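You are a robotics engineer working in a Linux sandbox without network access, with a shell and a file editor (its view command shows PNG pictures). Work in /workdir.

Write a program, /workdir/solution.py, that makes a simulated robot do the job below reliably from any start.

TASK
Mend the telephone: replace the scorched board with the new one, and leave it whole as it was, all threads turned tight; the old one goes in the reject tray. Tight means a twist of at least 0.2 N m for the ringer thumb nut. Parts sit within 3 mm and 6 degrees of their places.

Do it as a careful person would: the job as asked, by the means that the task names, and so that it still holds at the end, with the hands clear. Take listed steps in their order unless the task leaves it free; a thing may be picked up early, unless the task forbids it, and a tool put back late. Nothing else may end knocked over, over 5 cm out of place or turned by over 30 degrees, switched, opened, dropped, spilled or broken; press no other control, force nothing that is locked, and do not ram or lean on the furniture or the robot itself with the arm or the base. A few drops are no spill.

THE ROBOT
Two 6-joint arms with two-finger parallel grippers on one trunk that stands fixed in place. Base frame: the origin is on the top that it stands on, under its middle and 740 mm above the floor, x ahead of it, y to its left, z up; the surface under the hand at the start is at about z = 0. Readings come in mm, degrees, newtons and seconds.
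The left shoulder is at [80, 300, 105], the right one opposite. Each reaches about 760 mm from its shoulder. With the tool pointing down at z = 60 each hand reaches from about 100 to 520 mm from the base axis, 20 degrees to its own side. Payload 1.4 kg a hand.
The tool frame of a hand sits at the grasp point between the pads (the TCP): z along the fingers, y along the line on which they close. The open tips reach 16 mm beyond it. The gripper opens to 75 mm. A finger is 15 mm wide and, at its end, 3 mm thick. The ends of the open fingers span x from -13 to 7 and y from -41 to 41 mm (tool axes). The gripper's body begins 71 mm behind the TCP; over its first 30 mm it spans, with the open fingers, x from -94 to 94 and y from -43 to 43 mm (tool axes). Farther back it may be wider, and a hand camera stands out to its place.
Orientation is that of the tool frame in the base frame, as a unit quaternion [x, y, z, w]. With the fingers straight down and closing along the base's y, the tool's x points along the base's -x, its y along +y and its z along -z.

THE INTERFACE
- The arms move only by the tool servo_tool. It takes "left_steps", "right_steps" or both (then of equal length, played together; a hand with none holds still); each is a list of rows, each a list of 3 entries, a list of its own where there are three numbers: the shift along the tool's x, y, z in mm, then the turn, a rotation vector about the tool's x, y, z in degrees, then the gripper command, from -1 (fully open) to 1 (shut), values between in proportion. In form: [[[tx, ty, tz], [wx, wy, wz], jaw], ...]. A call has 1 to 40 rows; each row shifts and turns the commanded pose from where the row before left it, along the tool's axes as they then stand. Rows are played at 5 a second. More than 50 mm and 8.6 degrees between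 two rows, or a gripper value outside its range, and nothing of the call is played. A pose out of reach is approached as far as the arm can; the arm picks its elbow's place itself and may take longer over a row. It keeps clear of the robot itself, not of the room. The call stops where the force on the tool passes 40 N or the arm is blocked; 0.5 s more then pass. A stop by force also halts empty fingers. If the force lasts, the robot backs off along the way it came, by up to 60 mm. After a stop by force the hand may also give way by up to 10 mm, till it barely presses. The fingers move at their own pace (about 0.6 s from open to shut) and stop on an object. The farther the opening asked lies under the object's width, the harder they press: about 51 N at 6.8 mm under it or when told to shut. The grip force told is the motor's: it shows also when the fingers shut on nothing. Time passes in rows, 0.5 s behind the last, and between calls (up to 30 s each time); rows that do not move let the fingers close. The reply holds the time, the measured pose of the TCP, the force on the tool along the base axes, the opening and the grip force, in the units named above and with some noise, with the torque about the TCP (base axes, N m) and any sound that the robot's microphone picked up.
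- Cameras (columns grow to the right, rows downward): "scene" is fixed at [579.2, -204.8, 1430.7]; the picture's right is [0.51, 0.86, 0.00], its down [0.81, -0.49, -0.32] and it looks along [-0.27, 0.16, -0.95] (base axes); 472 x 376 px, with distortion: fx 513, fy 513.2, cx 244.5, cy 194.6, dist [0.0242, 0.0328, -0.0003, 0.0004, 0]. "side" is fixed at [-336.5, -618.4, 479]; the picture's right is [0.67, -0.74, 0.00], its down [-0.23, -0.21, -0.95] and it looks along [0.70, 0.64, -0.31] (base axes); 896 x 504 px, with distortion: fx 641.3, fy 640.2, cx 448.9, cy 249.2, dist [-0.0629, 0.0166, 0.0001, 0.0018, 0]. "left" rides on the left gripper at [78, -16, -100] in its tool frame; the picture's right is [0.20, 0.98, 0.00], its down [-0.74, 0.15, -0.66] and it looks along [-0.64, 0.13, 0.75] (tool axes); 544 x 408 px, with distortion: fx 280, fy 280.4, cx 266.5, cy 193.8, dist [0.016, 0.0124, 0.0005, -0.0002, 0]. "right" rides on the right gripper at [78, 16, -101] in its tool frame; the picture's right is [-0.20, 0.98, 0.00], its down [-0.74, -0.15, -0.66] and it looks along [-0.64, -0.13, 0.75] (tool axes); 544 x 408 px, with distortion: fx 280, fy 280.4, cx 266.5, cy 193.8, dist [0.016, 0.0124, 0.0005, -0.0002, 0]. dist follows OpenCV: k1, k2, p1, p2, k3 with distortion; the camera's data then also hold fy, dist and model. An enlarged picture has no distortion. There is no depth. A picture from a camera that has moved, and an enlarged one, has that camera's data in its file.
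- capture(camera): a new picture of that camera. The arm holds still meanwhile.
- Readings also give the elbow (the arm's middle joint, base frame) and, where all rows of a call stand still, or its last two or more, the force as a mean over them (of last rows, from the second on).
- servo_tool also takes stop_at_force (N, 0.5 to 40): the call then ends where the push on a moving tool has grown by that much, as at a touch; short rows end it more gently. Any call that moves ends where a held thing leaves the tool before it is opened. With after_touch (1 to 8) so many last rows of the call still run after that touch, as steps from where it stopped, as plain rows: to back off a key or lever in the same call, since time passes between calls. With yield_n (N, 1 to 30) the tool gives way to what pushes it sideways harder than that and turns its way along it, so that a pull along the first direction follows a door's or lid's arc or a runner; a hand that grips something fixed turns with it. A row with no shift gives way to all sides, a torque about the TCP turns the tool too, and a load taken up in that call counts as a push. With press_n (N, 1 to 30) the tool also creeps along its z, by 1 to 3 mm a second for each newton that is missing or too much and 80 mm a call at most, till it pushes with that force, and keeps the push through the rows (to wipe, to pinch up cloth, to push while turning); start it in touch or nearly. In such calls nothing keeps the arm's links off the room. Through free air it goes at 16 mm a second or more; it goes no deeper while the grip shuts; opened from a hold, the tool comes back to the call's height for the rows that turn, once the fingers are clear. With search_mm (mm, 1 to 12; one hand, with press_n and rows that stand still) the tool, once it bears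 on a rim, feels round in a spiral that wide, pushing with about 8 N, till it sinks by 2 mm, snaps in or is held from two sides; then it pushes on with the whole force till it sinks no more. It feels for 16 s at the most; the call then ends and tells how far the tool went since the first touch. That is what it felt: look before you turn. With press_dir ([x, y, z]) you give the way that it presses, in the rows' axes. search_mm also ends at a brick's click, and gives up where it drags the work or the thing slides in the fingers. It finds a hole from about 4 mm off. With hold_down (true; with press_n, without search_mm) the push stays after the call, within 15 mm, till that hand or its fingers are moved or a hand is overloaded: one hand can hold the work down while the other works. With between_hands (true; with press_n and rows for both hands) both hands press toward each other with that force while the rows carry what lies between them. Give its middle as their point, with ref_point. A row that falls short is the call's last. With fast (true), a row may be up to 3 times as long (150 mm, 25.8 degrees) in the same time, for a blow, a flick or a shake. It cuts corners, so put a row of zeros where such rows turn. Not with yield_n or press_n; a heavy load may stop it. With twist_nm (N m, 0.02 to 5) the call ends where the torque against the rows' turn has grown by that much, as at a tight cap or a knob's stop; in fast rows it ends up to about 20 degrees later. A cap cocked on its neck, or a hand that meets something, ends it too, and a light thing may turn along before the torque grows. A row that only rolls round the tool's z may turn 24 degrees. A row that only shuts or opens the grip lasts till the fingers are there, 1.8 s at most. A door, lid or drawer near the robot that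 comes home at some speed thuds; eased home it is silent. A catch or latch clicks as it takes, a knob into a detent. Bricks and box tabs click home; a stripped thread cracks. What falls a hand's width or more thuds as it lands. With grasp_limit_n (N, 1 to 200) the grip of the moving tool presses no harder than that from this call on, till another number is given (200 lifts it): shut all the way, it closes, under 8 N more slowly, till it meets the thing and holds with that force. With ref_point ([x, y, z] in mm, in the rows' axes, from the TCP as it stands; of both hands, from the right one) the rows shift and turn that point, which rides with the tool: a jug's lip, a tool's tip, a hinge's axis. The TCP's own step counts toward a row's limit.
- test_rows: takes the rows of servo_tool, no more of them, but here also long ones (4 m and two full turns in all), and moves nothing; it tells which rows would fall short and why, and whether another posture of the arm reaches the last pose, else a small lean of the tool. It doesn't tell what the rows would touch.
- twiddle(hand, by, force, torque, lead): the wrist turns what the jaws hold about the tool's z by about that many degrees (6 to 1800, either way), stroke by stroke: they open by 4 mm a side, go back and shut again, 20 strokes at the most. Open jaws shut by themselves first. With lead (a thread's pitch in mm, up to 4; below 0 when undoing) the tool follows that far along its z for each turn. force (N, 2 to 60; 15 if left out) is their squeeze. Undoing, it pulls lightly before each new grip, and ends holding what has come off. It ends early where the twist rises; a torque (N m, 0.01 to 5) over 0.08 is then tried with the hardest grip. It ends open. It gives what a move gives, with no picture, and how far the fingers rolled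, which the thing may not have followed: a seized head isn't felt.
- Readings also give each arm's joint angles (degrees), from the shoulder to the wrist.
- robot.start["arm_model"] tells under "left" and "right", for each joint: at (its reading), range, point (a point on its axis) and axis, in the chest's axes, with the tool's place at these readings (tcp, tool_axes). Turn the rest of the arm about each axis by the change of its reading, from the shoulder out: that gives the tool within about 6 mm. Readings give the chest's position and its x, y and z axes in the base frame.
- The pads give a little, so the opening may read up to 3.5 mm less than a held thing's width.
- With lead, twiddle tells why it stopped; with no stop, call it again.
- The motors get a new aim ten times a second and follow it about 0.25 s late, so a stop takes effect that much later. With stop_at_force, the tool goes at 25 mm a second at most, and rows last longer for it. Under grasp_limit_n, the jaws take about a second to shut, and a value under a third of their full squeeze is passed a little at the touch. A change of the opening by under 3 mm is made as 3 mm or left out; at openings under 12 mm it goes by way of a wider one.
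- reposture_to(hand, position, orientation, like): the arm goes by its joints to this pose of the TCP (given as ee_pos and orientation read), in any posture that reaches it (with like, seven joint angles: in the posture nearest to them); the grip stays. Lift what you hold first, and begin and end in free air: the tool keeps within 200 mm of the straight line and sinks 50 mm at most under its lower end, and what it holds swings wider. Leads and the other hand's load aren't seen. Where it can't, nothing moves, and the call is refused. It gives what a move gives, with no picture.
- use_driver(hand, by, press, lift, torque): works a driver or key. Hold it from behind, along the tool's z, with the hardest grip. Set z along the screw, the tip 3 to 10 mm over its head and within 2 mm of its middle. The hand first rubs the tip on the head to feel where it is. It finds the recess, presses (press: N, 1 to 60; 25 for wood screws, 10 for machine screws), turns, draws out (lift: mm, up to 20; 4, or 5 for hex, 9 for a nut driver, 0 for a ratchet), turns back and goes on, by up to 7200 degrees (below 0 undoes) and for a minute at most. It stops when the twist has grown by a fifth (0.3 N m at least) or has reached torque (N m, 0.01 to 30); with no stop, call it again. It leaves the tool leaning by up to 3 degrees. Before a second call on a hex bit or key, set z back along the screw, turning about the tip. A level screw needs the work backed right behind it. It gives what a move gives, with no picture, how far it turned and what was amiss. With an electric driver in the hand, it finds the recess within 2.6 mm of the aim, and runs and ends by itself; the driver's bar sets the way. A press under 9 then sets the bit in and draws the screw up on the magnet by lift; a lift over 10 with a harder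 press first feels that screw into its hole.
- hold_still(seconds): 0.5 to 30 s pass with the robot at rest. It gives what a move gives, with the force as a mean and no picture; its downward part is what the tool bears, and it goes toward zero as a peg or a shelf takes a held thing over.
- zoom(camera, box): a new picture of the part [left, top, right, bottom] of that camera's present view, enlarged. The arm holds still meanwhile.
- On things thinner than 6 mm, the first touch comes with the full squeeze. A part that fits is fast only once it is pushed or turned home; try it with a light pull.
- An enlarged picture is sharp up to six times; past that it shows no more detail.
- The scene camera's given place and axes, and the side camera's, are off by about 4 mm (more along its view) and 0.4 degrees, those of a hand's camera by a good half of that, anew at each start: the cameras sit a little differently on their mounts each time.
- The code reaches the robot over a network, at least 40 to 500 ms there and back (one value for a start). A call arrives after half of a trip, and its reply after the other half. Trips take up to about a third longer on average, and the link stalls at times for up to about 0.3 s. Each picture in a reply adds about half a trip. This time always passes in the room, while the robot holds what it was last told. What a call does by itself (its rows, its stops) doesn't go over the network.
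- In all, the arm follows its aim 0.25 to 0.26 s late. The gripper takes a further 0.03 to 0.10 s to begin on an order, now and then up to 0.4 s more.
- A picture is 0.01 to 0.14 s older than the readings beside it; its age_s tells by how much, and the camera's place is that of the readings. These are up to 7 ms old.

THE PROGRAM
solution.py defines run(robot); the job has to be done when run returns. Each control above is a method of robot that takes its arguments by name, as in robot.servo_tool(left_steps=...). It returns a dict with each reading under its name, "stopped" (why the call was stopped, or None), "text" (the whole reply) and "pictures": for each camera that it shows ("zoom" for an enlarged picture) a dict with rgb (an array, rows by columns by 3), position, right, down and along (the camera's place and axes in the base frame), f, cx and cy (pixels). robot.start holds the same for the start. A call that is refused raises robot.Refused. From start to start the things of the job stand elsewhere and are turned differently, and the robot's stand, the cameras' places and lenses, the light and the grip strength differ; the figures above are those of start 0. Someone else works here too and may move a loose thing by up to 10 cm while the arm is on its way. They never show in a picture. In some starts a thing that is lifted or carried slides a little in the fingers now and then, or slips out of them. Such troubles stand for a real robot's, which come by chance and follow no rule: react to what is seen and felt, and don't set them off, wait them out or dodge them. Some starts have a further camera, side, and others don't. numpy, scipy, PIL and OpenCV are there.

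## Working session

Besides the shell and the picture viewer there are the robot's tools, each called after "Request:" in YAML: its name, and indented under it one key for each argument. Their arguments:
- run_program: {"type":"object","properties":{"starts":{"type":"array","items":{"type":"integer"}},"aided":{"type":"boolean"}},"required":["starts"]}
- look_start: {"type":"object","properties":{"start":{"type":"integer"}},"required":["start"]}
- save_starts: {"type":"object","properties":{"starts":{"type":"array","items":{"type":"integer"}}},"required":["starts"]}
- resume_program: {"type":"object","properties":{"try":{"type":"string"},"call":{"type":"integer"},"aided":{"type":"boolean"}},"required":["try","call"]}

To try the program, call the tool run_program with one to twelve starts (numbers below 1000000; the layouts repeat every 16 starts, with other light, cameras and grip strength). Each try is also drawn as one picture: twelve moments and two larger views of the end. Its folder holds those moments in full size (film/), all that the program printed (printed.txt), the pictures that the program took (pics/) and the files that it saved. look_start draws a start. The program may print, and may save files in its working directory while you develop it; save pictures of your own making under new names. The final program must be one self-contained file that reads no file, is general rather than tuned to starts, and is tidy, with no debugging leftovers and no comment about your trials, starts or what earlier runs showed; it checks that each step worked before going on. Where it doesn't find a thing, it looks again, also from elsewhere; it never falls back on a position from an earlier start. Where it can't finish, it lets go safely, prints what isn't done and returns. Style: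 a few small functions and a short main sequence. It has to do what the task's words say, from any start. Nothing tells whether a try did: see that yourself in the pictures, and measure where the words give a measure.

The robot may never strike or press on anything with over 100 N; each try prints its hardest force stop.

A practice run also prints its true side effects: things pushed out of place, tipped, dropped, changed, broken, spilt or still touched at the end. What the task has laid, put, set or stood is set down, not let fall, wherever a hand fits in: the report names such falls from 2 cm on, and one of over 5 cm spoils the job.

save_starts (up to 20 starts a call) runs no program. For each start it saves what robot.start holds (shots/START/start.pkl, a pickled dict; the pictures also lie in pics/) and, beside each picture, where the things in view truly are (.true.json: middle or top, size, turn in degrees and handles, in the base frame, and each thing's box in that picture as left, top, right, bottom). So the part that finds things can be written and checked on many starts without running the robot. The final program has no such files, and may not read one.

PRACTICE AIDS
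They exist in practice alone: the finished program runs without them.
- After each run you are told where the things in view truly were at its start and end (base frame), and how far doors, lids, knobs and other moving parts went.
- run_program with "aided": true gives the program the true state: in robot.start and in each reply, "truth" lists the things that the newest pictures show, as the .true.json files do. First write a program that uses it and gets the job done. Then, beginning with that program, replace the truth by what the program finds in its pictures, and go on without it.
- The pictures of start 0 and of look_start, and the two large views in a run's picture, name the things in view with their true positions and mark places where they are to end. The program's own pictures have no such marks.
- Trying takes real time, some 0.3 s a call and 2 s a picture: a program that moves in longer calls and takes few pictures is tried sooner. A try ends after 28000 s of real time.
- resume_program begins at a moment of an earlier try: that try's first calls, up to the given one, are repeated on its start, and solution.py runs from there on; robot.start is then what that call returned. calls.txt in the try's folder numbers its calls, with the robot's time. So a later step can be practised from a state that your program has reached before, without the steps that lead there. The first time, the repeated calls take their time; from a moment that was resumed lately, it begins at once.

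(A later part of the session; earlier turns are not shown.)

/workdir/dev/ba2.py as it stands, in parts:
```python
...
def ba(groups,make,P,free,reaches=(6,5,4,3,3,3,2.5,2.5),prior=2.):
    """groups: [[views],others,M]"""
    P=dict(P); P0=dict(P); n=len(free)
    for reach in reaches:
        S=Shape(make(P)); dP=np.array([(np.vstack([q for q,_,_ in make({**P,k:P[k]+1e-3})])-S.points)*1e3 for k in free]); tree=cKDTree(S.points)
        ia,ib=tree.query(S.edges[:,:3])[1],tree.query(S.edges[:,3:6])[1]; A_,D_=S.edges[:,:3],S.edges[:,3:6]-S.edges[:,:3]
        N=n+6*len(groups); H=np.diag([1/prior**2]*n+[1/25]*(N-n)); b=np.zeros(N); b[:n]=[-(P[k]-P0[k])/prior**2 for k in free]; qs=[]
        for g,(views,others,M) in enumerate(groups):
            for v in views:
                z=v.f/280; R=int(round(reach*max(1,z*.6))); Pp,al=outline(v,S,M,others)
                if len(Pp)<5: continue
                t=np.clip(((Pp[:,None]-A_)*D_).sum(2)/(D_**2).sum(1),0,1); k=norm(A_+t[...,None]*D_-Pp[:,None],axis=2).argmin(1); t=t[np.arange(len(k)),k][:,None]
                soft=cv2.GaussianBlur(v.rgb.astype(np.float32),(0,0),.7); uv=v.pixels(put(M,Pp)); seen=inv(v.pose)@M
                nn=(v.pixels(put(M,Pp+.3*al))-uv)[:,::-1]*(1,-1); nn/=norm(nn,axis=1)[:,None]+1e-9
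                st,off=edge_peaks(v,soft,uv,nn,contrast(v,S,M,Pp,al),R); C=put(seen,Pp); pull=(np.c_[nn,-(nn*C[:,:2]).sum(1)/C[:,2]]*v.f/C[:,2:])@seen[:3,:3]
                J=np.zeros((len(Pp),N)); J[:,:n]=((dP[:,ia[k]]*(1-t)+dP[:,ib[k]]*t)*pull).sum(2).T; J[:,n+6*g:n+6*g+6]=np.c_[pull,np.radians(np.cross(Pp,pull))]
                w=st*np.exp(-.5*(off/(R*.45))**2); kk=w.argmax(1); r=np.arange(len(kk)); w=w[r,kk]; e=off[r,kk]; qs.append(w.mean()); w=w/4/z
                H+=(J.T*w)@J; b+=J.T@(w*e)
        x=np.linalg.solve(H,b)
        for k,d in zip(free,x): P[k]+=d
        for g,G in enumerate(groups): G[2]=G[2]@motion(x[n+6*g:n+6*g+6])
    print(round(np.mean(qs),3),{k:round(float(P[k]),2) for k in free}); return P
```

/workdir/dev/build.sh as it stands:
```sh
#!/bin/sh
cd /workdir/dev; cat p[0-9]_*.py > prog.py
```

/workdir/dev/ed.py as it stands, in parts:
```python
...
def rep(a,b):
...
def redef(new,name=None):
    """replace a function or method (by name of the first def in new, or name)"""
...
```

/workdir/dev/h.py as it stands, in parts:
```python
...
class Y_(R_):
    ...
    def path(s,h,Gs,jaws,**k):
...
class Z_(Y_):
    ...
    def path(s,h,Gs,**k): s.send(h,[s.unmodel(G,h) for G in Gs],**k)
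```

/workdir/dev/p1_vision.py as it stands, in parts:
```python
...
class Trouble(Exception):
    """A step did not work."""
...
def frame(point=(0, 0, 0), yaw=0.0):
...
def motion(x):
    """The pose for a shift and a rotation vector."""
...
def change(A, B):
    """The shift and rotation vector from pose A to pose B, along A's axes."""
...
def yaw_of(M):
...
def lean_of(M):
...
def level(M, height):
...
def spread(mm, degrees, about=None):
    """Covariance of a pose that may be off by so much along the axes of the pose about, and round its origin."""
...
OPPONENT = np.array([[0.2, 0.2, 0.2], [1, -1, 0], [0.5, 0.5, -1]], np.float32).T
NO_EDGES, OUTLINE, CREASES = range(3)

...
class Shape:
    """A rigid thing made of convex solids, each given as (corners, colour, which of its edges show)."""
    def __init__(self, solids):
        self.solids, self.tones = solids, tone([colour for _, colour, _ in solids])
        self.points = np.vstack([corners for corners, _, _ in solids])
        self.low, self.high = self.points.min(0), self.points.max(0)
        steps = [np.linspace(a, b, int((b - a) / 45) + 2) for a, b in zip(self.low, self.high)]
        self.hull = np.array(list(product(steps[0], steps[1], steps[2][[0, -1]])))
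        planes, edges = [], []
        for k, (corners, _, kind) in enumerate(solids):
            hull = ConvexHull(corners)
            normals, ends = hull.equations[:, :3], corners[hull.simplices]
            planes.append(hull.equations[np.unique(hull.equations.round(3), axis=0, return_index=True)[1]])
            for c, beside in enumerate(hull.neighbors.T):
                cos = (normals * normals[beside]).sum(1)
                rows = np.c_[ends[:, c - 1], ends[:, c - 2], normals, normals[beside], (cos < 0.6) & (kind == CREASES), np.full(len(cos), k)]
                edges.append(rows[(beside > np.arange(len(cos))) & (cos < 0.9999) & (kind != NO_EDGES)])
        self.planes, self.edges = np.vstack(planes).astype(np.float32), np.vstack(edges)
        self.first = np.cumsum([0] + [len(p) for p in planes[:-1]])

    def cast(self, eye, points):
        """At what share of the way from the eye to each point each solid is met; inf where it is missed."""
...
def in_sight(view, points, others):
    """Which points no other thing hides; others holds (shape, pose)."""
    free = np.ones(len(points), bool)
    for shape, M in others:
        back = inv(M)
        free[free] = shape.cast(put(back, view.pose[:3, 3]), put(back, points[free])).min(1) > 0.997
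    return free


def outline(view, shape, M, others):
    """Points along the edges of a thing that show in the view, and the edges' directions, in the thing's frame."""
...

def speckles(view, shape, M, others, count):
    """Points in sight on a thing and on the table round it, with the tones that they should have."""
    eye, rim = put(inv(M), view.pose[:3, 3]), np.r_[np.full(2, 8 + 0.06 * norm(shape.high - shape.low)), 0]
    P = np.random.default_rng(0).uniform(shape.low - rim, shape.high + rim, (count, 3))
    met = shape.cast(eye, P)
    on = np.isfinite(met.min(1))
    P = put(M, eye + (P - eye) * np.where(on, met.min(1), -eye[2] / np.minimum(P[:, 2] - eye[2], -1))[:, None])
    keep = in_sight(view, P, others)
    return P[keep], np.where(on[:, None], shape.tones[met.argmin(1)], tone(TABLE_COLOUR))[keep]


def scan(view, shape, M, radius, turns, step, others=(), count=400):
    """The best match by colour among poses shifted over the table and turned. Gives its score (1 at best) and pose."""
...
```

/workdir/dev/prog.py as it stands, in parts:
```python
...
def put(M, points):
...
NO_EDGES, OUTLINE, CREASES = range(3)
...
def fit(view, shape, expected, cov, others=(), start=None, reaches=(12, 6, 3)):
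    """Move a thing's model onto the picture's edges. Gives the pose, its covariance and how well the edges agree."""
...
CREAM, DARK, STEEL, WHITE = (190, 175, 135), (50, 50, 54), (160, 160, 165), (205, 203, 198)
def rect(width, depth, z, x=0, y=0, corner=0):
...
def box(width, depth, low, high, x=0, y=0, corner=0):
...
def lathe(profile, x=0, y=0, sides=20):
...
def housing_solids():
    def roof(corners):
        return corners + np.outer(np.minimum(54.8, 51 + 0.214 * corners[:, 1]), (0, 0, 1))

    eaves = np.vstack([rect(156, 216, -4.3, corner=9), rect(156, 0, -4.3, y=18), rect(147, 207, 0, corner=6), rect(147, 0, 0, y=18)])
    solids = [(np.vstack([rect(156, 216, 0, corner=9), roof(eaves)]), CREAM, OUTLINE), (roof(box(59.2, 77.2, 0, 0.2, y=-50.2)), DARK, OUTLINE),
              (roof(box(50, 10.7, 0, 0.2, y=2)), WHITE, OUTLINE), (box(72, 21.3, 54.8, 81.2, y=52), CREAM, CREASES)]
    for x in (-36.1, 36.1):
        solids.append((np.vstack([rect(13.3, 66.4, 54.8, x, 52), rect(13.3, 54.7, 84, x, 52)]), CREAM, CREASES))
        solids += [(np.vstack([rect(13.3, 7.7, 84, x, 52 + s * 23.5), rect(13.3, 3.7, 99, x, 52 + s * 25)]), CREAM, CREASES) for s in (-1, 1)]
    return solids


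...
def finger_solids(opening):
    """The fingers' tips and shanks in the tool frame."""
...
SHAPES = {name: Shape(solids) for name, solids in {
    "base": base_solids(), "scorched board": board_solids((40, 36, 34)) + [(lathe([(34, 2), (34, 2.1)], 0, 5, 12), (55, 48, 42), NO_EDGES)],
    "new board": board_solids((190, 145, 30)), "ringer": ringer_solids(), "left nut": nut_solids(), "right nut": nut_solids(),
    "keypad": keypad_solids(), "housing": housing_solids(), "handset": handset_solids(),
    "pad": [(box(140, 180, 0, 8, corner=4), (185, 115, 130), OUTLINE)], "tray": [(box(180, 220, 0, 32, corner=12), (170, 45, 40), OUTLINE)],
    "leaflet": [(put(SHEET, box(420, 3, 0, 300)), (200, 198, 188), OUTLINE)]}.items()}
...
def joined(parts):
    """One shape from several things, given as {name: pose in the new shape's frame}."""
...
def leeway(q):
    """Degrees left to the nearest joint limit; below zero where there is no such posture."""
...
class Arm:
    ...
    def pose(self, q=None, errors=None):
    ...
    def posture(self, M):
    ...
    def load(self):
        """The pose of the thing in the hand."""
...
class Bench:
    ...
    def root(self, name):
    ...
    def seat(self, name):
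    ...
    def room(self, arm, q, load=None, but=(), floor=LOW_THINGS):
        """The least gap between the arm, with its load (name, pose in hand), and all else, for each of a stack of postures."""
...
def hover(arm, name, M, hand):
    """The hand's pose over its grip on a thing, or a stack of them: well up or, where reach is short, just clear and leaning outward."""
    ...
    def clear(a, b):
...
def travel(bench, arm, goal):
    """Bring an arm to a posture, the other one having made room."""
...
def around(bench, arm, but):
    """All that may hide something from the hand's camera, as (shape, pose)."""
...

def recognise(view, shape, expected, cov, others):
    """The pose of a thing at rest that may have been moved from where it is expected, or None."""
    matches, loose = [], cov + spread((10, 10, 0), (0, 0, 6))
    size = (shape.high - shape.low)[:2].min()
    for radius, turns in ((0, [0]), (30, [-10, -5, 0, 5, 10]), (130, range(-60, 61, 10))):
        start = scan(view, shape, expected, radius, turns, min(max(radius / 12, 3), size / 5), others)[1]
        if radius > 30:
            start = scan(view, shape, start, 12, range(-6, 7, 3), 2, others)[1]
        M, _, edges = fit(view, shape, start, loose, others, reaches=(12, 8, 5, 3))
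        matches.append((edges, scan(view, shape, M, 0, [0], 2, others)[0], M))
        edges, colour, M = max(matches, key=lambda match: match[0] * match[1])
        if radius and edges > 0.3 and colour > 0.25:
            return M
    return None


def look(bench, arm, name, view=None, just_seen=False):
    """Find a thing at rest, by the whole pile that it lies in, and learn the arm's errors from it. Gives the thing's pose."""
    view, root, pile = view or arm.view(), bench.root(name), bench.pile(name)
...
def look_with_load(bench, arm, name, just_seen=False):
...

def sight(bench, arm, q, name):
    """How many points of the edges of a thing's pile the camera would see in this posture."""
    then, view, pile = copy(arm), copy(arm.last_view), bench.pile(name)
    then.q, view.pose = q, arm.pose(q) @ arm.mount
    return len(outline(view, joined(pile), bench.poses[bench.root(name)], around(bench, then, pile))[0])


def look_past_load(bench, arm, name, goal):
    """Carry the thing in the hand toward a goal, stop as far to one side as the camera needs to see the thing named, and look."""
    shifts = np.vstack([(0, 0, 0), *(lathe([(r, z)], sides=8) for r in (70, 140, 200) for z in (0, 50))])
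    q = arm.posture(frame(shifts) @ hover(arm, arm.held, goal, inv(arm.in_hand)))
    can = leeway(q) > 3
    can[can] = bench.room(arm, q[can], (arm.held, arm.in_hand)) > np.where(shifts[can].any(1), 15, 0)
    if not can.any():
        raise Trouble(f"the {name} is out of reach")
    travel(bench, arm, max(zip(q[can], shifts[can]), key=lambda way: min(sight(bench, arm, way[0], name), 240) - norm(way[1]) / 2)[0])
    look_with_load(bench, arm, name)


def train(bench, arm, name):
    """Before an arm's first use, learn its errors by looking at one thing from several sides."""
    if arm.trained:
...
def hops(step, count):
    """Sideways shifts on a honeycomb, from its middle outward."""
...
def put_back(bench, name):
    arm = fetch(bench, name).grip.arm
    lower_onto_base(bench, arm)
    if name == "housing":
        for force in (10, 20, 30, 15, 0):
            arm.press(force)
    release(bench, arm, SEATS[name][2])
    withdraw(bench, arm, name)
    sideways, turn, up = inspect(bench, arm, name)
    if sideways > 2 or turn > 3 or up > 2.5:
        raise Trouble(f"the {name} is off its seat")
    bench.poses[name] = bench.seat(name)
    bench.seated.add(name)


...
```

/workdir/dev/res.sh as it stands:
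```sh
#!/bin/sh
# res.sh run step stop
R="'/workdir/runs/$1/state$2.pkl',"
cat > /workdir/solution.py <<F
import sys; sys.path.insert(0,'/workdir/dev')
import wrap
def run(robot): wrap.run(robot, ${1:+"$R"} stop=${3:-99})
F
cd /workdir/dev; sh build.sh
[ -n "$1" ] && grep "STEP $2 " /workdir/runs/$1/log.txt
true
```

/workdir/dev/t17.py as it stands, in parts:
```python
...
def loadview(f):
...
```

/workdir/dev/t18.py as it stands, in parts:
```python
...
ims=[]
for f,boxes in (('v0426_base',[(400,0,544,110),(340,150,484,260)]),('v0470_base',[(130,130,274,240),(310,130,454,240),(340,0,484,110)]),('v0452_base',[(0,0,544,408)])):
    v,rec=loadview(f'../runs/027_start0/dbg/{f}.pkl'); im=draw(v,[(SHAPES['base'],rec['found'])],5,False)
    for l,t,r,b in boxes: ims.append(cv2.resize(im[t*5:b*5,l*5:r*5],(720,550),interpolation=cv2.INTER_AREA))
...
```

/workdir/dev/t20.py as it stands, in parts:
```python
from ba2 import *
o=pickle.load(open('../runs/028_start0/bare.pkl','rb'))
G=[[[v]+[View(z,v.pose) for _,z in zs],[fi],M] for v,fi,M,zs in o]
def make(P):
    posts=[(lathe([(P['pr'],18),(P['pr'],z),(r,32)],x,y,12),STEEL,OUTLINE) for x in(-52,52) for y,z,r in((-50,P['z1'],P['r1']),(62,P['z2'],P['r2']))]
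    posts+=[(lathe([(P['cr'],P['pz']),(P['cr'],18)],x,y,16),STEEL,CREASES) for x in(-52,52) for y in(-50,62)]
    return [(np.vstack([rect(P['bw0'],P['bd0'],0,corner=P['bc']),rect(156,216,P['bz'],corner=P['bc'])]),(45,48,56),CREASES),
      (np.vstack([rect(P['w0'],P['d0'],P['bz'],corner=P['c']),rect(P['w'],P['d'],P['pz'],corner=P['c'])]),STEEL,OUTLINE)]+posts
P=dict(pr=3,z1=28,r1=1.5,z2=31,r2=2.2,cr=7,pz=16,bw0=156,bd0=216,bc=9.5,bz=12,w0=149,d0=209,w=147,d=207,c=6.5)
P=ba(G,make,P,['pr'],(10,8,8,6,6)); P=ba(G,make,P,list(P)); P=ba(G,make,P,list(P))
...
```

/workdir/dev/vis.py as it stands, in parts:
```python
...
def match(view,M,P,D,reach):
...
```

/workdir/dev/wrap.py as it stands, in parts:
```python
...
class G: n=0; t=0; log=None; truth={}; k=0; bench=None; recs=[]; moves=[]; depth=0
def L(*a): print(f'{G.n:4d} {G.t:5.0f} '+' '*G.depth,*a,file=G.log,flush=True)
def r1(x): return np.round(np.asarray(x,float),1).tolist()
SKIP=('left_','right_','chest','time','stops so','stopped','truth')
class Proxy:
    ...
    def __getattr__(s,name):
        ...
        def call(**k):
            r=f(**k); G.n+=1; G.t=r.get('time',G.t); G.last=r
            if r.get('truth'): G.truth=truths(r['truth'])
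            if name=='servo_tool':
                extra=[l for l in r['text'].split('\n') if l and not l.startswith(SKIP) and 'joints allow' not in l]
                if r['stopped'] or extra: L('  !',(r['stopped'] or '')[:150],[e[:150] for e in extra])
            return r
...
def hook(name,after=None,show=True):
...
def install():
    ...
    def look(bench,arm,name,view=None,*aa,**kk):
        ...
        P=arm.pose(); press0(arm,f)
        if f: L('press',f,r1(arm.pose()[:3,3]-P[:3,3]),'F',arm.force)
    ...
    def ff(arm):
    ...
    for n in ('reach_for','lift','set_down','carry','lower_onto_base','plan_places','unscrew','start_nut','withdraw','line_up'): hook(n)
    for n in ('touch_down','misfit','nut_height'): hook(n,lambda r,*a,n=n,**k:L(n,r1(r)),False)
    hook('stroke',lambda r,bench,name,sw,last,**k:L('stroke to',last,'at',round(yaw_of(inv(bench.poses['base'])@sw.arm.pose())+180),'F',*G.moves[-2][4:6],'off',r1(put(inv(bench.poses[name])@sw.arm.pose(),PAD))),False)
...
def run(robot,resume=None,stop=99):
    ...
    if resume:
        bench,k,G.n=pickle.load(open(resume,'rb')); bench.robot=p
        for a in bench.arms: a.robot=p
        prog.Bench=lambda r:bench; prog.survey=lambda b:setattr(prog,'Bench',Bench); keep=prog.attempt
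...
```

View /tmp/a.png

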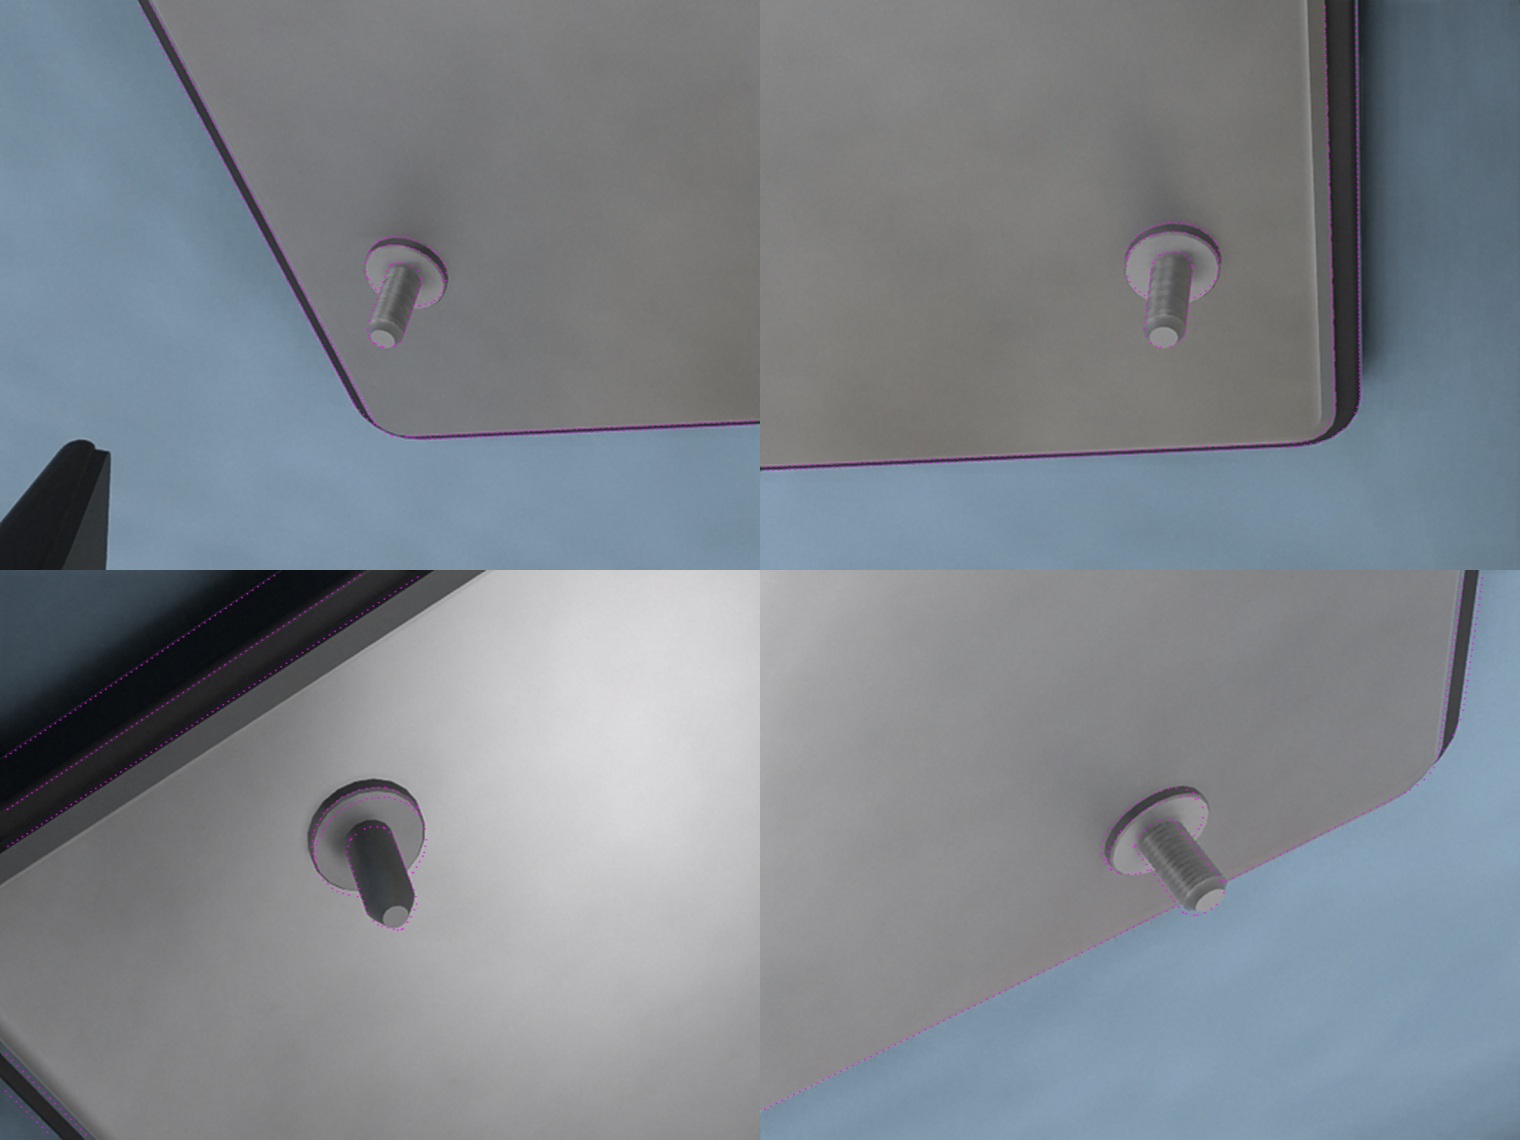

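```bash
cd /workdir/dev; python3 - <<'E'
s=open('t20.py').read()
s=s.replace("(np.vstack([rect(P['bw0'],P['bd0'],0,corner=P['bc']),rect(156,216,P['bz'],corner=P['bc'])]),(45,48,56),CREASES),","(box(156,216,0,P['bz']-.5,corner=10),(45,48,56),NO_EDGES),(box(156,216,P['bz']-.5,P['bz'],corner=P['bc']),(45,48,56),OUTLINE),").replace("bw0=156,bd0=216,","")
s=s[:s.index('ims=[]')]+'''
S=Shape(make(P))
for (vs,ot,M),x in zip(G,o):
    print(M[:3,3],round(yaw_of(M),2),round(lean_of(M),2))
    for S_ in (SHAPES['base'],S):
        R=[fit(vs[0],S_,M@motion([dx,dy,0,0,0,0]),spread((5,5,.5),(.2,.2,2)),ot,reaches=(12,8,5,3)) for dx,dy in((3,3),(-3,3),(3,-3),(-3,-3))]
        print('    ',[change(M,r[0])[[0,1,2,5]].round(1).tolist() for r in R],round(R[0][2],2))
'''
open('t20.py','w').write(s)
E
python3 t20.py
```

```text
0.641 {'pr': 2.92}
0.564 {'pr': 2.91, 'z1': 28.49, 'r1': 1.23, 'z2': 31.0, 'r2': 2.72, 'cr': 6.8, 'pz': 16.12, 'bc': 10.0, 'bz': 12.08, 'w0': 148.53, 'd0': 208.4, 'w': 146.21, 'd': 205.55, 'c': 4.86}
0.564 {'pr': 2.91, 'z1': 28.8, 'r1': 0.81, 'z2': 31.05, 'r2': 2.72, 'cr': 6.79, 'pz': 16.17, 'bc': 10.06, 'bz': 12.08, 'w0': 148.52, 'd0': 208.38, 'w': 146.11, 'd': 205.4, 'c': 4.52}
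[276.86  59.08  -4.08] -91.9 0.17
     [[-1.6, 0.4, 0.4, 0.7], [-1.6, 0.2, 0.4, 0.8], [-1.6, -0.0, 0.5, 0.8], [-1.6, -0.1, 0.5, 0.7]] 0.33
     [[1.0, 0.8, -0.4, -0.1], [0.8, 0.6, -0.3, -0.0], [0.9, 0.5, -0.3, -0.2], [0.8, 0.3, -0.3, -0.1]] 0.36
[273.87  63.31   1.07] -91.35 0.93
     [[4.0, -0.2, -0.3, -0.0], [0.2, -0.1, -0.1, -0.2], [4.0, -0.2, -0.3, -0.0], [0.2, -0.1, -0.1, -0.2]] 0.43
     [[4.0, -0.2, -0.4, -0.2], [0.0, -0.1, -0.3, -0.3], [4.0, -0.2, -0.4, -0.2], [0.0, -0.2, -0.3, -0.3]] 0.44
[272.4   60.79   0.56] -91.64 0.22
     [[0.2, -0.0, 0.2, -0.0], [0.2, -0.0, 0.2, -0.1], [0.2, -0.0, 0.3, -0.0], [0.2, -0.1, 0.2, -0.1]] 0.45
     [[0.2, 0.0, -0.2, -0.1], [0.2, 0.0, -0.2, -0.1], [0.2, 0.0, -0.1, -0.1], [0.2, 0.0, -0.1, -0.1]] 0.5
[273.04  61.59   0.82] -91.76 0.75
     [[0.0, -0.1, 0.1, -0.0], [-0.0, -0.1, 0.1, -0.0], [0.0, -0.1, 0.1, -0.0], [-0.0, -0.1, 0.1, -0.0]] 0.68
     [[0.0, -0.0, -0.0, 0.0], [-0.0, -0.0, -0.0, 0.0], [0.0, -0.0, -0.0, 0.0], [-0.0, -0.0, -0.0, 0.0]] 0.64
[272.32  61.27   0.93] -91.34 0.82
     [[0.0, 0.0, 0.0, -0.0], [-0.0, 0.0, 0.0, -0.0], [0.0, -0.0, 0.1, -0.0], [-0.0, -0.0, 0.0, -0.0]] 0.64
     [[-0.0, 0.0, -0.0, 0.0], [-0.0, 0.0, -0.0, -0.0], [-0.0, 0.0, -0.0, -0.0], [-0.0, -0.0, -0.0, -0.0]] 0.63
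[271.91  60.77  -0.41] -91.71 0.73
     [[0.4, 0.5, 0.2, 0.3], [0.2, 0.2, 0.3, 0.2], [0.3, 0.3, 0.3, 0.3], [0.1, 0.1, 0.3, 0.1]] 0.37
     [[0.0, 0.1, -0.0, 0.0], [0.0, 0.1, -0.1, 0.0], [0.0, -0.0, -0.0, 0.0], [-0.0, 0.1, -0.0, 0.0]] 0.4
```

```bash
cd /workdir/dev; cat > /tmp/e.py <<'E'
import sys; sys.path.insert(0,'/workdir/dev')
from ed import *
redef('''
def base_solids():
    solids = [(box(156, 216, 0, 11.5, corner=10), DARK, NO_EDGES), (box(156, 216, 11.5, 12, corner=10), DARK, OUTLINE),
              (np.vstack([rect(148.4, 208.4, 12, corner=5), rect(146, 206, 16, corner=5)]), STEEL, OUTLINE)]
    for x, y in product((-52, 52), (-50, 62)):
        solids += [(lathe([(6.9, 16), (6.9, 18)], x, y, 16), STEEL, CREASES), (lathe([(3, 18), (3, 30), (1.8, 32)], x, y, 12), STEEL, OUTLINE)]
    return solids
''')
E
python3 /tmp/e.py; sh build.sh; cat > t21.py <<'E'
from t17 import *
o=pickle.load(open('../runs/028_start0/bare.pkl','rb')); S=SHAPES['base']
cases=[(v,[fi],M) for v,fi,M,zs in o]
for f in ('v0426_base','v0452_base','v0435_base','v0458_base','v0470_base'):
    v,rec=loadview(f'../runs/027_start0/dbg/{f}.pkl'); oth=[(Shape(finger_solids(rec['opening'])),rec['hand'])]+[(SHAPES[n],M) for n,M in rec['poses'].items() if n not in('base','tray','pad')]
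    if rec['held']: oth.append((SHAPES[rec['held']],rec['hand']@rec['in_hand']))
    cases.append((v,oth,rec['found']))
for v,ot,M in cases:
    M0=frame((272.4,61.2,0),-91.65); res={}; t=time.time()
    for dx,dy in product((-4,0,4),repeat=2):
        N,C,q=fit(v,S,M0,spread((8,8,.7),(.2,.2,3)),ot,M0@motion([dx,dy,0,0,0,0]),reaches=(5,3,3)); res[tuple((change(M0,N)[[0,1]]/1.5).round())]=(round(q,2),*change(M0,N)[[0,1,2,5]].round(1).tolist())
    print(round((time.time()-t)/9,3),sorted(res.values())[::-1][:4],np.sqrt(np.diag(C))[[0,1,5]])
E
python3 t21.py
```

```text
0.016 [(0.48, -0.5, -0.2, 0.1, -0.1)] [0.29 0.7  0.29]
0.016 [(0.55, -1.1, 1.3, -0.0, 0.2), (0.46, -5.0, 1.4, 0.3, -0.2), (0.43, 3.1, 1.3, 0.1, 0.1)] [0.44 0.28 0.3 ]
0.016 [(0.5, 0.6, 0.0, 0.4, -0.1), (0.38, 0.3, 3.7, -0.6, -0.3), (0.33, -1.2, 0.6, -0.5, 0.7), (0.28, -1.8, 4.2, -1.4, 0.6)] [0.26 0.3  0.24]
0.017 [(0.62, -0.1, 1.0, 0.3, -0.3)] [0.18 0.22 0.14]
0.016 [(0.6, -0.4, -0.1, 0.4, 0.1)] [0.2  0.22 0.17]
0.015 [(0.37, -0.0, 0.1, -0.1, -0.8), (0.26, 2.0, 0.5, -0.8, -1.5), (0.25, 1.6, 0.8, -0.6, -1.8)] [0.44 0.39 0.27]
0.022 [(0.43, 0.2, -1.0, 0.1, 0.3)] [0.6  0.74 0.36]
0.022 [(0.4, 0.4, -2.0, -0.1, 0.2), (0.27, 0.3, 2.0, -0.1, 0.1)] [0.7  0.45 0.41]
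0.022 [(0.51, -0.2, -0.7, -0.1, -0.3), (0.51, -0.2, -0.8, -0.1, -0.3), (0.21, -2.9, 0.7, -0.3, 1.7), (0.19, -1.5, -0.5, 0.1, 2.6)] [0.33 2.22 0.23]
0.022 [(0.52, 0.2, -0.8, -0.1, -0.2), (0.31, -4.4, 3.3, -1.2, 0.3)] [0.34 2.23 0.23]
0.024 [(0.58, -1.5, -0.8, -0.3, 0.2), (0.12, 5.3, -0.8, -0.1, 1.1)] [0.51 0.87 0.49]
```

```bash
cd /workdir/dev; cat > /tmp/e.py <<'E'
import sys; sys.path.insert(0,'/workdir/dev')
from ed import *
redef('''
def recognise(view, shape, expected, cov, others):
    """The pose of a thing at rest that may have been moved from where it is expected, or None."""
    matches, loose = [], cov + spread((10, 10, 0), (0, 0, 6))
    size = (shape.high - shape.low)[:2].min()
    for radius, turns in ((0, [0]), (30, [-10, -5, 0, 5, 10]), (130, range(-60, 61, 10))):
        start = scan(view, shape, expected, radius, turns, min(max(radius / 12, 3), size / 5), others)[1]
        if radius > 30:
            start = scan(view, shape, start, 12, range(-6, 7, 3), 2, others)[1]
        M, _, edges = fit(view, shape, start, loose, others, reaches=(12, 8, 5, 3))
        matches.append((edges, scan(view, shape, M, 0, [0], 2, others)[0], M))
        edges, colour, M = max(matches, key=lambda match: match[0] * match[1])
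        if radius and edges > 0.25 and colour > 0.25:
            M, _, edges = best_fit(view, shape, level(M, expected[2, 3]), loose, others, M @ frame(hops(4, 7)))
            if edges > 0.3:
                return M
    return None
''')
rep('''def speckles(''','''def best_fit(view, shape, expected, cov, others, starts):
    return max((fit(view, shape, expected, cov, others, start, (5, 3, 3)) for start in starts), key=lambda match: match[2])


def speckles(''')
redef('''
def sight(bench, arm, q, name):
    """How many points of the edges of a thing's pile the camera would see in this posture, along x or y, whichever are fewer."""
    then, view, pile = copy(arm), copy(arm.last_view), bench.pile(name)
    then.q, view.pose = q, arm.pose(q) @ arm.mount
    return abs(outline(view, joined(pile), bench.poses[bench.root(name)], around(bench, then, pile))[1][:, :2]).sum(0).min()
''')
rep("min(sight(bench, arm, way[0], name), 240) - norm(way[1]) / 2","min(sight(bench, arm, way[0], name), 80) - norm(way[1]) / 6")
rep('''    if sideways > 2 or turn > 3 or up > 2.5:
        raise Trouble(f"the {name} is off its seat")
    bench.poses[name] = bench.seat(name)
''','''    if sideways > 3 or turn > 4 or up > 2.5:
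        raise Trouble(f"the {name} is off its seat")
    bench.poses[name] = level(bench.poses[name], SEATS[name][2])
''')
E
python3 /tmp/e.py; sh res.sh 026_start0 8 99
```

```text
 411   818  ==== STEP 8 put_back new board real 64
```

Request:
resume_program:
  try: "runs/026_start0"
  call: 411
  aided: true

```text
start 0: the program ran to its end; ended at 1703 s after 520 calls; force stops 0; side effects: tel housing is still touched; picture: runs/029_start0/film.png
truly, at the start (base frame, mm): telephone base middle [270.0, 72.0, 16.0], turned -91.0 degrees; new board middle [262.0, 423.0, 20.0], turned -88.0 degrees; telephone keypad middle [220.0, 73.0, 41.0], turned -91.0 degrees; telephone handset middle [322.0, 71.0, 95.0], turned -91.0 degrees; telephone housing middle [270.0, 72.0, 62.0], turned -91.0 degrees; reject tray top [345.0, -250.0, 4.0], turned -90.0 degrees; reject tray middle [345.0, -250.0, 16.0], turned -90.0 degrees; leaflet middle [576.0, 180.0, 133.0], turned -87.0 degrees; antistatic pad middle [262.0, 422.0, 4.0], turned -91.0 degrees; closure cover middle [365.0, -505.0, 22.0], turned 0.0 degrees; cover thumb nut middle [359.0, -640.0, 8.0], turned 90.0 degrees; tray thumb nut middle [485.0, -640.0, 8.0], turned 90.0 degrees; cover thumb nut middle [297.0, -640.0, 8.0], turned 90.0 degrees; cover thumb nut middle [235.0, -640.0, 8.0], turned 90.0 degrees
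truly, at the end (base frame, mm): telephone base middle [268.0, 74.0, 16.0], turned -90.0 degrees; new board middle [272.0, 74.0, 30.0], turned -90.0 degrees; telephone keypad middle [219.0, 75.0, 41.0], turned -90.0 degrees; telephone handset middle [474.0, 513.0, 24.0], turned -26.0 degrees; ringer thumb nut middle [331.0, 126.0, 40.0], turned 17.0 degrees; telephone housing middle [268.0, 73.0, 121.0], turned -90.0 degrees; scorched board middle [346.0, -251.0, 16.0], turned -90.0 degrees; reject tray top [345.0, -250.0, 4.0], turned -90.0 degrees; reject tray middle [345.0, -250.0, 16.0], turned -90.0 degrees; leaflet middle [576.0, 180.0, 133.0], turned -87.0 degrees; closure cover middle [365.0, -505.0, 22.0], turned 0.0 degrees; antistatic pad middle [262.0, 422.0, 4.0], turned -91.0 degrees; cover thumb nut middle [235.0, -640.0, 8.0], turned 90.0 degrees; cover thumb nut middle [297.0, -640.0, 8.0], turned 90.0 degrees; cover thumb nut middle [359.0, -640.0, 8.0], turned 90.0 degrees; cover thumb nut middle [421.0, -640.0, 8.0], turned 90.0 degrees
```

```bash
cd /workdir; cat > dev/lg.sh <<'E'
#!/bin/sh
# lg.sh run from to : brief log
awk -v a=${2:-0} -v b=${3:-99999} '$1+0>=a && $1+0<=b || $1+0==0' /workdir/runs/$1/log.txt | grep -v "${4:-jaws\|press\|settle}" | sed 's/, / /g; s/  */ /g; s/-0\.0/0/g; s/\b0\.0\b/0/g' | cut -c1-170
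E
sh dev/lg.sh 029_start0 0 99999 "jaws\|press\|settle\|look\|held\|stroke\|nut_height\|carry\|lift\|withdraw"; sh dev/lg.sh 029_start0 | grep "stroke\|nut_h" | awk '{printf "%s ", ($3=="stroke")? "s"$7 : $4}'
```

```text
 411 0 ==== STEP 8 put_back new board real 0
 411 0 reach_for new board left tilt0
 426 839 lower_onto_base
 426 839 line_up
 448 867 touch_down 0.6
 449 867 misfit [0.2 0 0.7]
 454 873 misfit [0.7 0 0.9]
 454 873 ==== STEP 9 put_back ringer real 61
 454 873 reach_for ringer right tilt12
 466 895 lower_onto_base
 466 895 line_up
 496 930 touch_down 0.5
 497 930 misfit [2.5 0.2 0.9]
 502 936 misfit [1.2 0.1 -0.2]
 502 936 ==== STEP 10 screw_on left nut real 123
 502 936 reach_for left nut left tilt6
 515 961 start_nut 329.8626232508415
 515 961 line_up
 530 986 touch_down 0.8
 539 996 touch_down -2.0
 665 1256 ! stopped in row 6 (left hand): the torque grew by the amount asked; the commanded pose is now the measured one []
 674 1266 ! stopped in row 3 (left hand): the torque grew by the amount asked; the commanded pose is now the measured one []
 679 1273 ==== STEP 11 screw_on right nut real 482
 679 1273 reach_for right nut left tilt12
 690 1290 start_nut 300.0871273642476
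 690 1290 line_up
 719 1322 touch_down 1.8
 728 1332 touch_down -1.2
 865 1609 ! stopped in row 16 (left hand): the torque grew by the amount asked; the commanded pose is now the measured one []
 875 1622 ! stopped in row 3 (left hand): the torque grew by the amount asked; the commanded pose is now the measured one []
 880 1629 ==== STEP 12 put_back keypad real 881
 880 1629 reach_for keypad right tilt6
 892 1649 lower_onto_base
 892 1649 line_up
 910 1670 touch_down 0.5
 911 1670 misfit [0.9 0.3 1.9]
 916 1676 misfit [0.9 0.3 0.8]
 916 1676 ==== STEP 13 put_back housing real 928
 916 1676 reach_for housing left tilt24
 929 1698 lower_onto_base
 929 1698 line_up
 931 1702 LOST base [0. 0. 0.] [0. 0. 0.]
 931 1702 EXC Traceback (most recent call last):
 File "/workdir/dev/prog.py" line 1421 in run
 File "/workdir/dev/prog.py" line 1414 in attempt
 File "/workdir/dev/prog.py" line 1271 in put_back
 File "/workdir/dev/prog.py" line 1239 in lower_onto_base
 File "/workdir/dev/prog.py" line 1211 in line_up
prog.Lost: the base is not to be seen

 931 1702 real 954
s330 5.4 s331 5.1 s331 4.7 s331 4.2 s331 3.9 s331 3.4 s331 2.7 s331 2.3 s331 1.7 s331 1.4 s330 0.9 s331 0.5 s123 0.4 s147 0.2 s331 6.0 s331 5.7 s331 5.3 s331 4.9 s331 4.6 s331 4.1 s331 3.7 s331 3.3 s331 3.0 s332 2.6 s332 2.2 s332 1.8 s332 1.2 s332 0.6 s25 0.9 s118 0.7 
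```

```bash
cd /workdir/dev; cat > /tmp/e.py <<'E'
import sys; sys.path.insert(0,'/workdir/dev')
from ed import *
rep("NO_EDGES, OUTLINE, CREASES = range(3)","NO_EDGES, OUTLINE, CREASES, WINDOW = range(4)")
rep("        self.points = np.vstack([corners for corners, _, _ in solids])\n","        self.points, self.windows = np.vstack([corners for corners, _, _ in solids]), np.array([kind == WINDOW for *_, kind in solids])\n")
rep('''        back = inv(M)
        free[free] = shape.cast(put(back, view.pose[:3, 3]), put(back, points[free])).min(1) > 0.997
''','''        met = shape.cast(put(inv(M), view.pose[:3, 3]), put(inv(M), points[free]))
        free[free] = (met.min(1) > 0.997) | shape.windows[met.argmin(1)]
''')
rep("y=-50.2)), DARK, OUTLINE)","y=-50.2)), (75, 80, 90), WINDOW)")
redef('''
def look_past_load(bench, arm, name, goal):
    """Carry the thing in the hand toward a goal, stop as far to one side as the camera needs to see the thing named, and look."""
    over = hover(arm, arm.held, goal, inv(arm.in_hand))
    aside = bench.chance.uniform((-300, -300, 0, -90), (300, 300, 120, 90), (1500, 4)) * np.linspace(0, 1, 1500)[:, None] ** 0.3
    q = arm.posture(frame(over[:3, 3] + aside[:, :3], aside[:, 3]) @ frame(-over[:3, 3]) @ over)
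    q = q[leeway(q) > 3]
    q = q[bench.room(arm, q, (arm.held, arm.in_hand)) > 15]
    if not len(q):
        raise Trouble(f"the {name} is out of reach")
    worth = [min(sight(bench, arm, one, name), 80) - norm((one - arm.posture(over)) * (1, 1, 1, 1, 1, 0.4)) / 2.5 for one in q[::len(q) // 120 + 1]]
    travel(bench, arm, q[::len(q) // 120 + 1][np.argmax(worth)])
    look_with_load(bench, arm, name)
''')
E
python3 /tmp/e.py; python3 - <<'E'
s=open('/workdir/dev/wrap.py').read()
s=s.replace("        bench,k,G.n=pickle.load(open(resume,'rb')); bench.robot=p\n","        bench,k,G.n=pickle.load(open(resume,'rb')); bench.robot=p\n")
s=s.replace("    for n in ('touch_down',","    hook('sight',lambda r,*a:G.sights.append(r),False); G.sights=[]\n    hook('look_past_load',lambda r,*a:(L('sights',len(G.sights),r1(np.percentile(G.sights,[50,90,100]))),G.sights.clear()),False)\n    for n in ('touch_down',")
s=s.replace("if l and not l.startswith(SKIP)","if l and not l.startswith(SKIP)")
open('/workdir/dev/wrap.py','w').write(s)
E
sh res.sh 029_start0 13 99
```

```text
 916  1676  ==== STEP 13 put_back housing real 928
```

Request:
resume_program:
  try: "runs/029_start0"
  call: 916
  aided: true

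```text
start 0: the program ran to its end; ended at 1812 s after 111 calls; force stops 0; side effects: none; picture: runs/030_start0/film.png
truly, at the start (base frame, mm): telephone base middle [270.0, 72.0, 16.0], turned -91.0 degrees; new board middle [262.0, 423.0, 20.0], turned -88.0 degrees; telephone keypad middle [220.0, 73.0, 41.0], turned -91.0 degrees; telephone handset middle [322.0, 71.0, 95.0], turned -91.0 degrees; telephone housing middle [270.0, 72.0, 62.0], turned -91.0 degrees; reject tray top [345.0, -250.0, 4.0], turned -90.0 degrees; reject tray middle [345.0, -250.0, 16.0], turned -90.0 degrees; leaflet middle [576.0, 180.0, 133.0], turned -87.0 degrees; antistatic pad middle [262.0, 422.0, 4.0], turned -91.0 degrees; closure cover middle [365.0, -505.0, 22.0], turned 0.0 degrees; cover thumb nut middle [359.0, -640.0, 8.0], turned 90.0 degrees; tray thumb nut middle [485.0, -640.0, 8.0], turned 90.0 degrees; cover thumb nut middle [297.0, -640.0, 8.0], turned 90.0 degrees; cover thumb nut middle [235.0, -640.0, 8.0], turned 90.0 degrees
truly, at the end (base frame, mm): telephone base middle [268.0, 74.0, 16.0], turned -90.0 degrees; new board middle [272.0, 74.0, 30.0], turned -90.0 degrees; telephone keypad middle [219.0, 75.0, 41.0], turned -90.0 degrees; telephone handset middle [323.0, 71.0, 95.0], turned -90.0 degrees; ringer thumb nut middle [331.0, 126.0, 40.0], turned 17.0 degrees; telephone housing middle [268.0, 74.0, 62.0], turned -90.0 degrees; scorched board middle [346.0, -251.0, 16.0], turned -90.0 degrees; reject tray top [345.0, -250.0, 4.0], turned -90.0 degrees; reject tray middle [345.0, -250.0, 16.0], turned -90.0 degrees; leaflet middle [576.0, 180.0, 133.0], turned -87.0 degrees; closure cover middle [365.0, -505.0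, 22.0], turned 0.0 degrees; antistatic pad middle [262.0, 422.0, 4.0], turned -91.0 degrees; cover thumb nut middle [235.0, -640.0, 8.0], turned 90.0 degrees; cover thumb nut middle [297.0, -640.0, 8.0], turned 90.0 degrees; cover thumb nut middle [359.0, -640.0, 8.0], turned 90.0 degrees; cover thumb nut middle [421.0, -640.0, 8.0], turned 90.0 degrees
```

```bash
cd /workdir; sh dev/lg.sh 030_start0 926 99999 "jaws"; ls runs/030_start0/dbg | grep jpg | tr '\n' ' '
```

```text
 927 1694 look housing [0.42 0.41 0.42 0.27 0.33 0.3 0.18 0.42 0.42 0.42] [0.54 0.54] moved [-1.4 0.5 -0.1 0.2 0 0.3] arm [0 -0.1 0.1] T[11.7 3.1 -0.1 -0.7] 0
 927 1694 lift
 930 1700 settle 2 [0.7 0.2 -0.4 -0.2 0.1 0]
 931 1700 held housing [0.39] slid [-0.2 0 0.1 0.1 0.4 -0.1] o 21.6 T[11.8 2.4 0.1 -0.6] 0
 931 1700 lower_onto_base
 931 1700 line_up
 933 1706 held housing [0.4] slid [0.2 -0.1 0 0 -0.2 -0.1] o 21.6 T[11.1 4.0 1.9 -1.0] 1
 933 1706 look base [0.45 0.47 0.47 0.47 0.43 0.48 0.44 0.47 0.47 0.47] [0.55 0.53] moved [1.1 1.1 0.1 0 0 0.2] arm [0 0 0] T[11.5 2.6 0.1 -0.5] 0
 933 1706 sights 107 [0 24.5 60.2]
 933 1706 carry
 936 1712 held housing [0.4] slid [-0.2 0 0 0 0.1 0] o 21.6 T[10.5 3.6 0.8 -0.5] 0
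 936 1712 look base [0.56] [] moved [-0.1 0.6 -0.1 0 0 -0.1] arm [0 0 0] T[11.4 3.2 -0.1 -0.7] 0
 942 1717 settle 6 [0.2 -0.2 0.1 0.2 0.2 0.2]
 943 1717 held housing [0.4] slid [0 0 0 0 0 0] o 21.6 T[10.8 1.9 1.9 -0.8] 1
 943 1717 look base [0.52] [] moved [0.2 -0.9 0.3 -0.1 0 -0.1] arm [0.1 0 0] T[11.6 2.3 0.3 -0.8] 0
 949 1722 settle 6 [-1.2 -0.3 0.4 -0.3 -0.3 0.3]
 950 1722 held housing [0.4] slid [0 0 -0.1 0 -0.1 0.1] o 21.6 T[12.1 2.5 0.1 -0.9] 0
 950 1722 look base [0.53] [] moved [0 -0.1 0.2 -0.1 0 -0.1] arm [0.1 0 0] T[11.7 2.3 0.2 -0.9] 0
 956 1727 settle 6 [-1.9 0.3 -0.2 0 0 0]
 957 1727 held housing [0.42] slid [-0.1 0.1 0 0 0.1 -0.1] o 21.6 T[11.4 1.5 1.1 -1.0] 0
 957 1727 look base [0.47] [] moved [0.1 -0.3 0.3 0 0 0] arm [0.1 0.1 0] T[11.7 2.0 0.3 -0.9] 0
 963 1733 settle 6 [0.7 -1.0 -0.9 -0.1 0.2 0.2]
 964 1735 touch_down 1.4
 965 1735 held housing [0.42] slid [0 0 0 0 -0.1 0] o 21.6 T[11.6 3.4 0.5 -0.8] 0
 965 1735 misfit [1.4 0.1 1.8]
 966 1737 press 10 [-0.6 0.3 -1.4] F [ 1.4 1.9 14.7]
 967 1738 ! ['heard: snap']
 967 1738 press 20 [-1.2 1.5 -2.2] F [ 0.5 1.1 22.9]
 968 1739 press 30 [-0.7 1.5 -4.6] F [-0.9 2.9 30. ]
 969 1740 press 15 [1.6 -2.2 5.6] F [-1.9 3.2 17.4]
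 972 1743 withdraw housing
 975 1748 look base [0.55 0.44 0.56 0.54 0.28 0.26 0.38 0.54 0.45 0.56] [0.61 0.76] moved [0 0.4 0 0 0 -0.1] arm [0 0 0] T[11.7 2.4 0 -1.0] 0
 975 1748 misfit [0.3 0.1 0.2]
 975 1748 ==== STEP 14 put_back handset real 78
 975 1748 reach_for handset left tilt24
 977 1754 look handset [0.47 0.47 0.47 0.47 0.48 0.46 0.48 0.47 0.48 0.48] [0.84 0.84] moved [-0.1 0.4 0 0 0 0.3] arm [0 0 0.1] T[13.7 -6.3 0 -0.3] 0
 979 1756 look handset [0.4 0.39 0.4 0.19 0.26 0.19 0.26 0.37 0.4 0.38] [0.79 0.79] moved [0.3 -0.8 0.2 0 -0.1 -0.2] arm [0.3 0.1 0.2] T[14.0 -7.2 0.2 -0.4] 0
 983 1760 settle 4 [0.2 -1.0 -1.1 -0.1 0.1 -0.1]
 989 1766 settle 5 [0 0.1 -0.6 0.1 0 0.2]
 991 1767 look handset [0.44 0.44 0.45 0.2 0.2 0.17 0.2 0.53 0.51 0.51] [0.68 0.68] moved [3.2 -0.3 0 0 0 -0.2] arm [0.3 0 -0.1] T[17.2 -7.5 0 -0.6] 0
 991 1767 lift
 998 1776 settle 6 [0.4 -0.4 1.4 0 0.2 0]
 999 1776 held handset [0.4] slid [0.2 0.3 -0.2 0.2 0.2 -0.3] o 33.6 T[17.3 -7.9 1.4 -0.8] 0
 999 1776 lower_onto_base
 999 1776 line_up
1001 1786 held handset [0.44] slid [-0.9 -0.2 0.2 0.4 0.3 0.1] o 33.6 T[15.9 1.7 -0.5 -0.8] 1
1001 1786 look base [0.55 0.19 0.55 0.55 0.55 0.55 0.55 0.55 0.55 0.55] [0.71 0.69] moved [-0.6 0 -0.1 0.1 0 0.2] arm [0 0 0] T[11.1 2.4 -0.1 -0.9] 0
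1001 1786 sights 81 [42.6 100.8 116.8]
1001 1786 carry
1004 1791 held handset [0.53] slid [-2.4 -0.1 0.9 0.7 0.5 -0.2] o 33.6 T[13.3 3.1 -0.1 -0.8] 0
1004 1791 look base [0.49] [] moved [0.4 0.1 0 0 0 0.1] arm [0 0 -0.1] T[11.5 2.5 0 -0.8] 0
1008 1795 settle 4 [0 0.2 -0.4 0 -0.1 0]
1009 1795 held handset [0.53] slid [-0.8 0 0.4 0.3 0.2 0] o 33.6 T[12.4 3.0 2.4 -0.7] 2
1009 1795 look base [0.52] [] moved [0 0.2 -0.1 0 0 -0.1] arm [-0.1 0 -0.1] T[11.5 2.7 -0.1 -0.9] 0
1015 1800 settle 6 [1.5 0.1 1.4 0.2 0.3 -0.1]
1016 1800 held handset [0.55] slid [-0.2 0 0.1 0 0.1 0] o 33.6 T[10.9 2.6 3.0 -0.8] 2
1016 1800 look base [0.52] [] moved [-0.5 -0.2 -0.1 -0.1 0 0] arm [-0.1 0.1 -0.1] T[11.0 2.6 -0.1 -0.8] 0
1019 1803 settle 3 [-0.1 0.2 -0.3 0.2 -0.1 -0.2]
1020 1803 held handset [0.54] slid [0 0 0 0.1 0 -0.1] o 33.6 T[10.9 3.8 3.1 -0.8] 2
1020 1803 look base [0.51] [] moved [0 0.8 -0.1 0 0 0] arm [-0.1 -0.1 0] T[11.0 3.4 -0.1 -0.8] 0
1021 1806 touch_down 0.4
1022 1806 held handset [0.58] slid [-0.1 0.1 0.7 0 -0.4 -0.2] o 33.6 T[12.4 3.1 2.0 -0.9] 1
1022 1806 misfit [3.8 0.1 2.4]
1024 1808 withdraw handset
1027 1812 look base [0.44 0.44 0.44 0.44 0.45 0.45 0.44 0.44 0.44 0.44] [0.67 0.67] moved [-0.1 -0.8 0 0 0 0.2] arm [0 0 0] T[10.9 2.6 0 -0.6] 0
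1027 1812 misfit [5.6 0.1 2.3]
1027 1812 EXC Traceback (most recent call last):
 File "/workdir/dev/prog.py" line 1423 in run
 File "/workdir/dev/prog.py" line 1416 in attempt
 File "/workdir/dev/prog.py" line 1281 in put_back
prog.Trouble: the handset is off its seat

1027 1812 real 153
v0919_housing.jpg v0921_housing.jpg v0927_housing.jpg v0931_held_housing.jpg v0933_base.jpg v0933_held_housing.jpg v0936_base.jpg v0936_held_housing.jpg v0943_base.jpg v0943_held_housing.jpg v0950_base.jpg v0950_held_housing.jpg v0957_base.jpg v0957_held_housing.jpg v0965_held_housing.jpg v0975_base.jpg v0977_handset.jpg v0979_handset.jpg v0991_handset.jpg v0999_held_handset.jpg v1001_base.jpg v1001_held_handset.jpg v1004_base.jpg v1004_held_handset.jpg v1009_base.jpg v1009_held_handset.jpg v1016_base.jpg v1016_held_handset.jpg v1020_base.jpg v1020_held_handset.jpg v1022_held_handset.jpg v1027_base.jpg 
```

```bash
cd /workdir/runs/030_start0/dbg; python3 /workdir/dev/mont.py 3 0.68 v0933_base.jpg v0950_base.jpg v0975_base.jpg v0977_handset.jpg v0991_handset.jpg v1001_base.jpg v1020_base.jpg v1022_held_handset.jpg v1027_base.jpg
```

```text
(no output)
```

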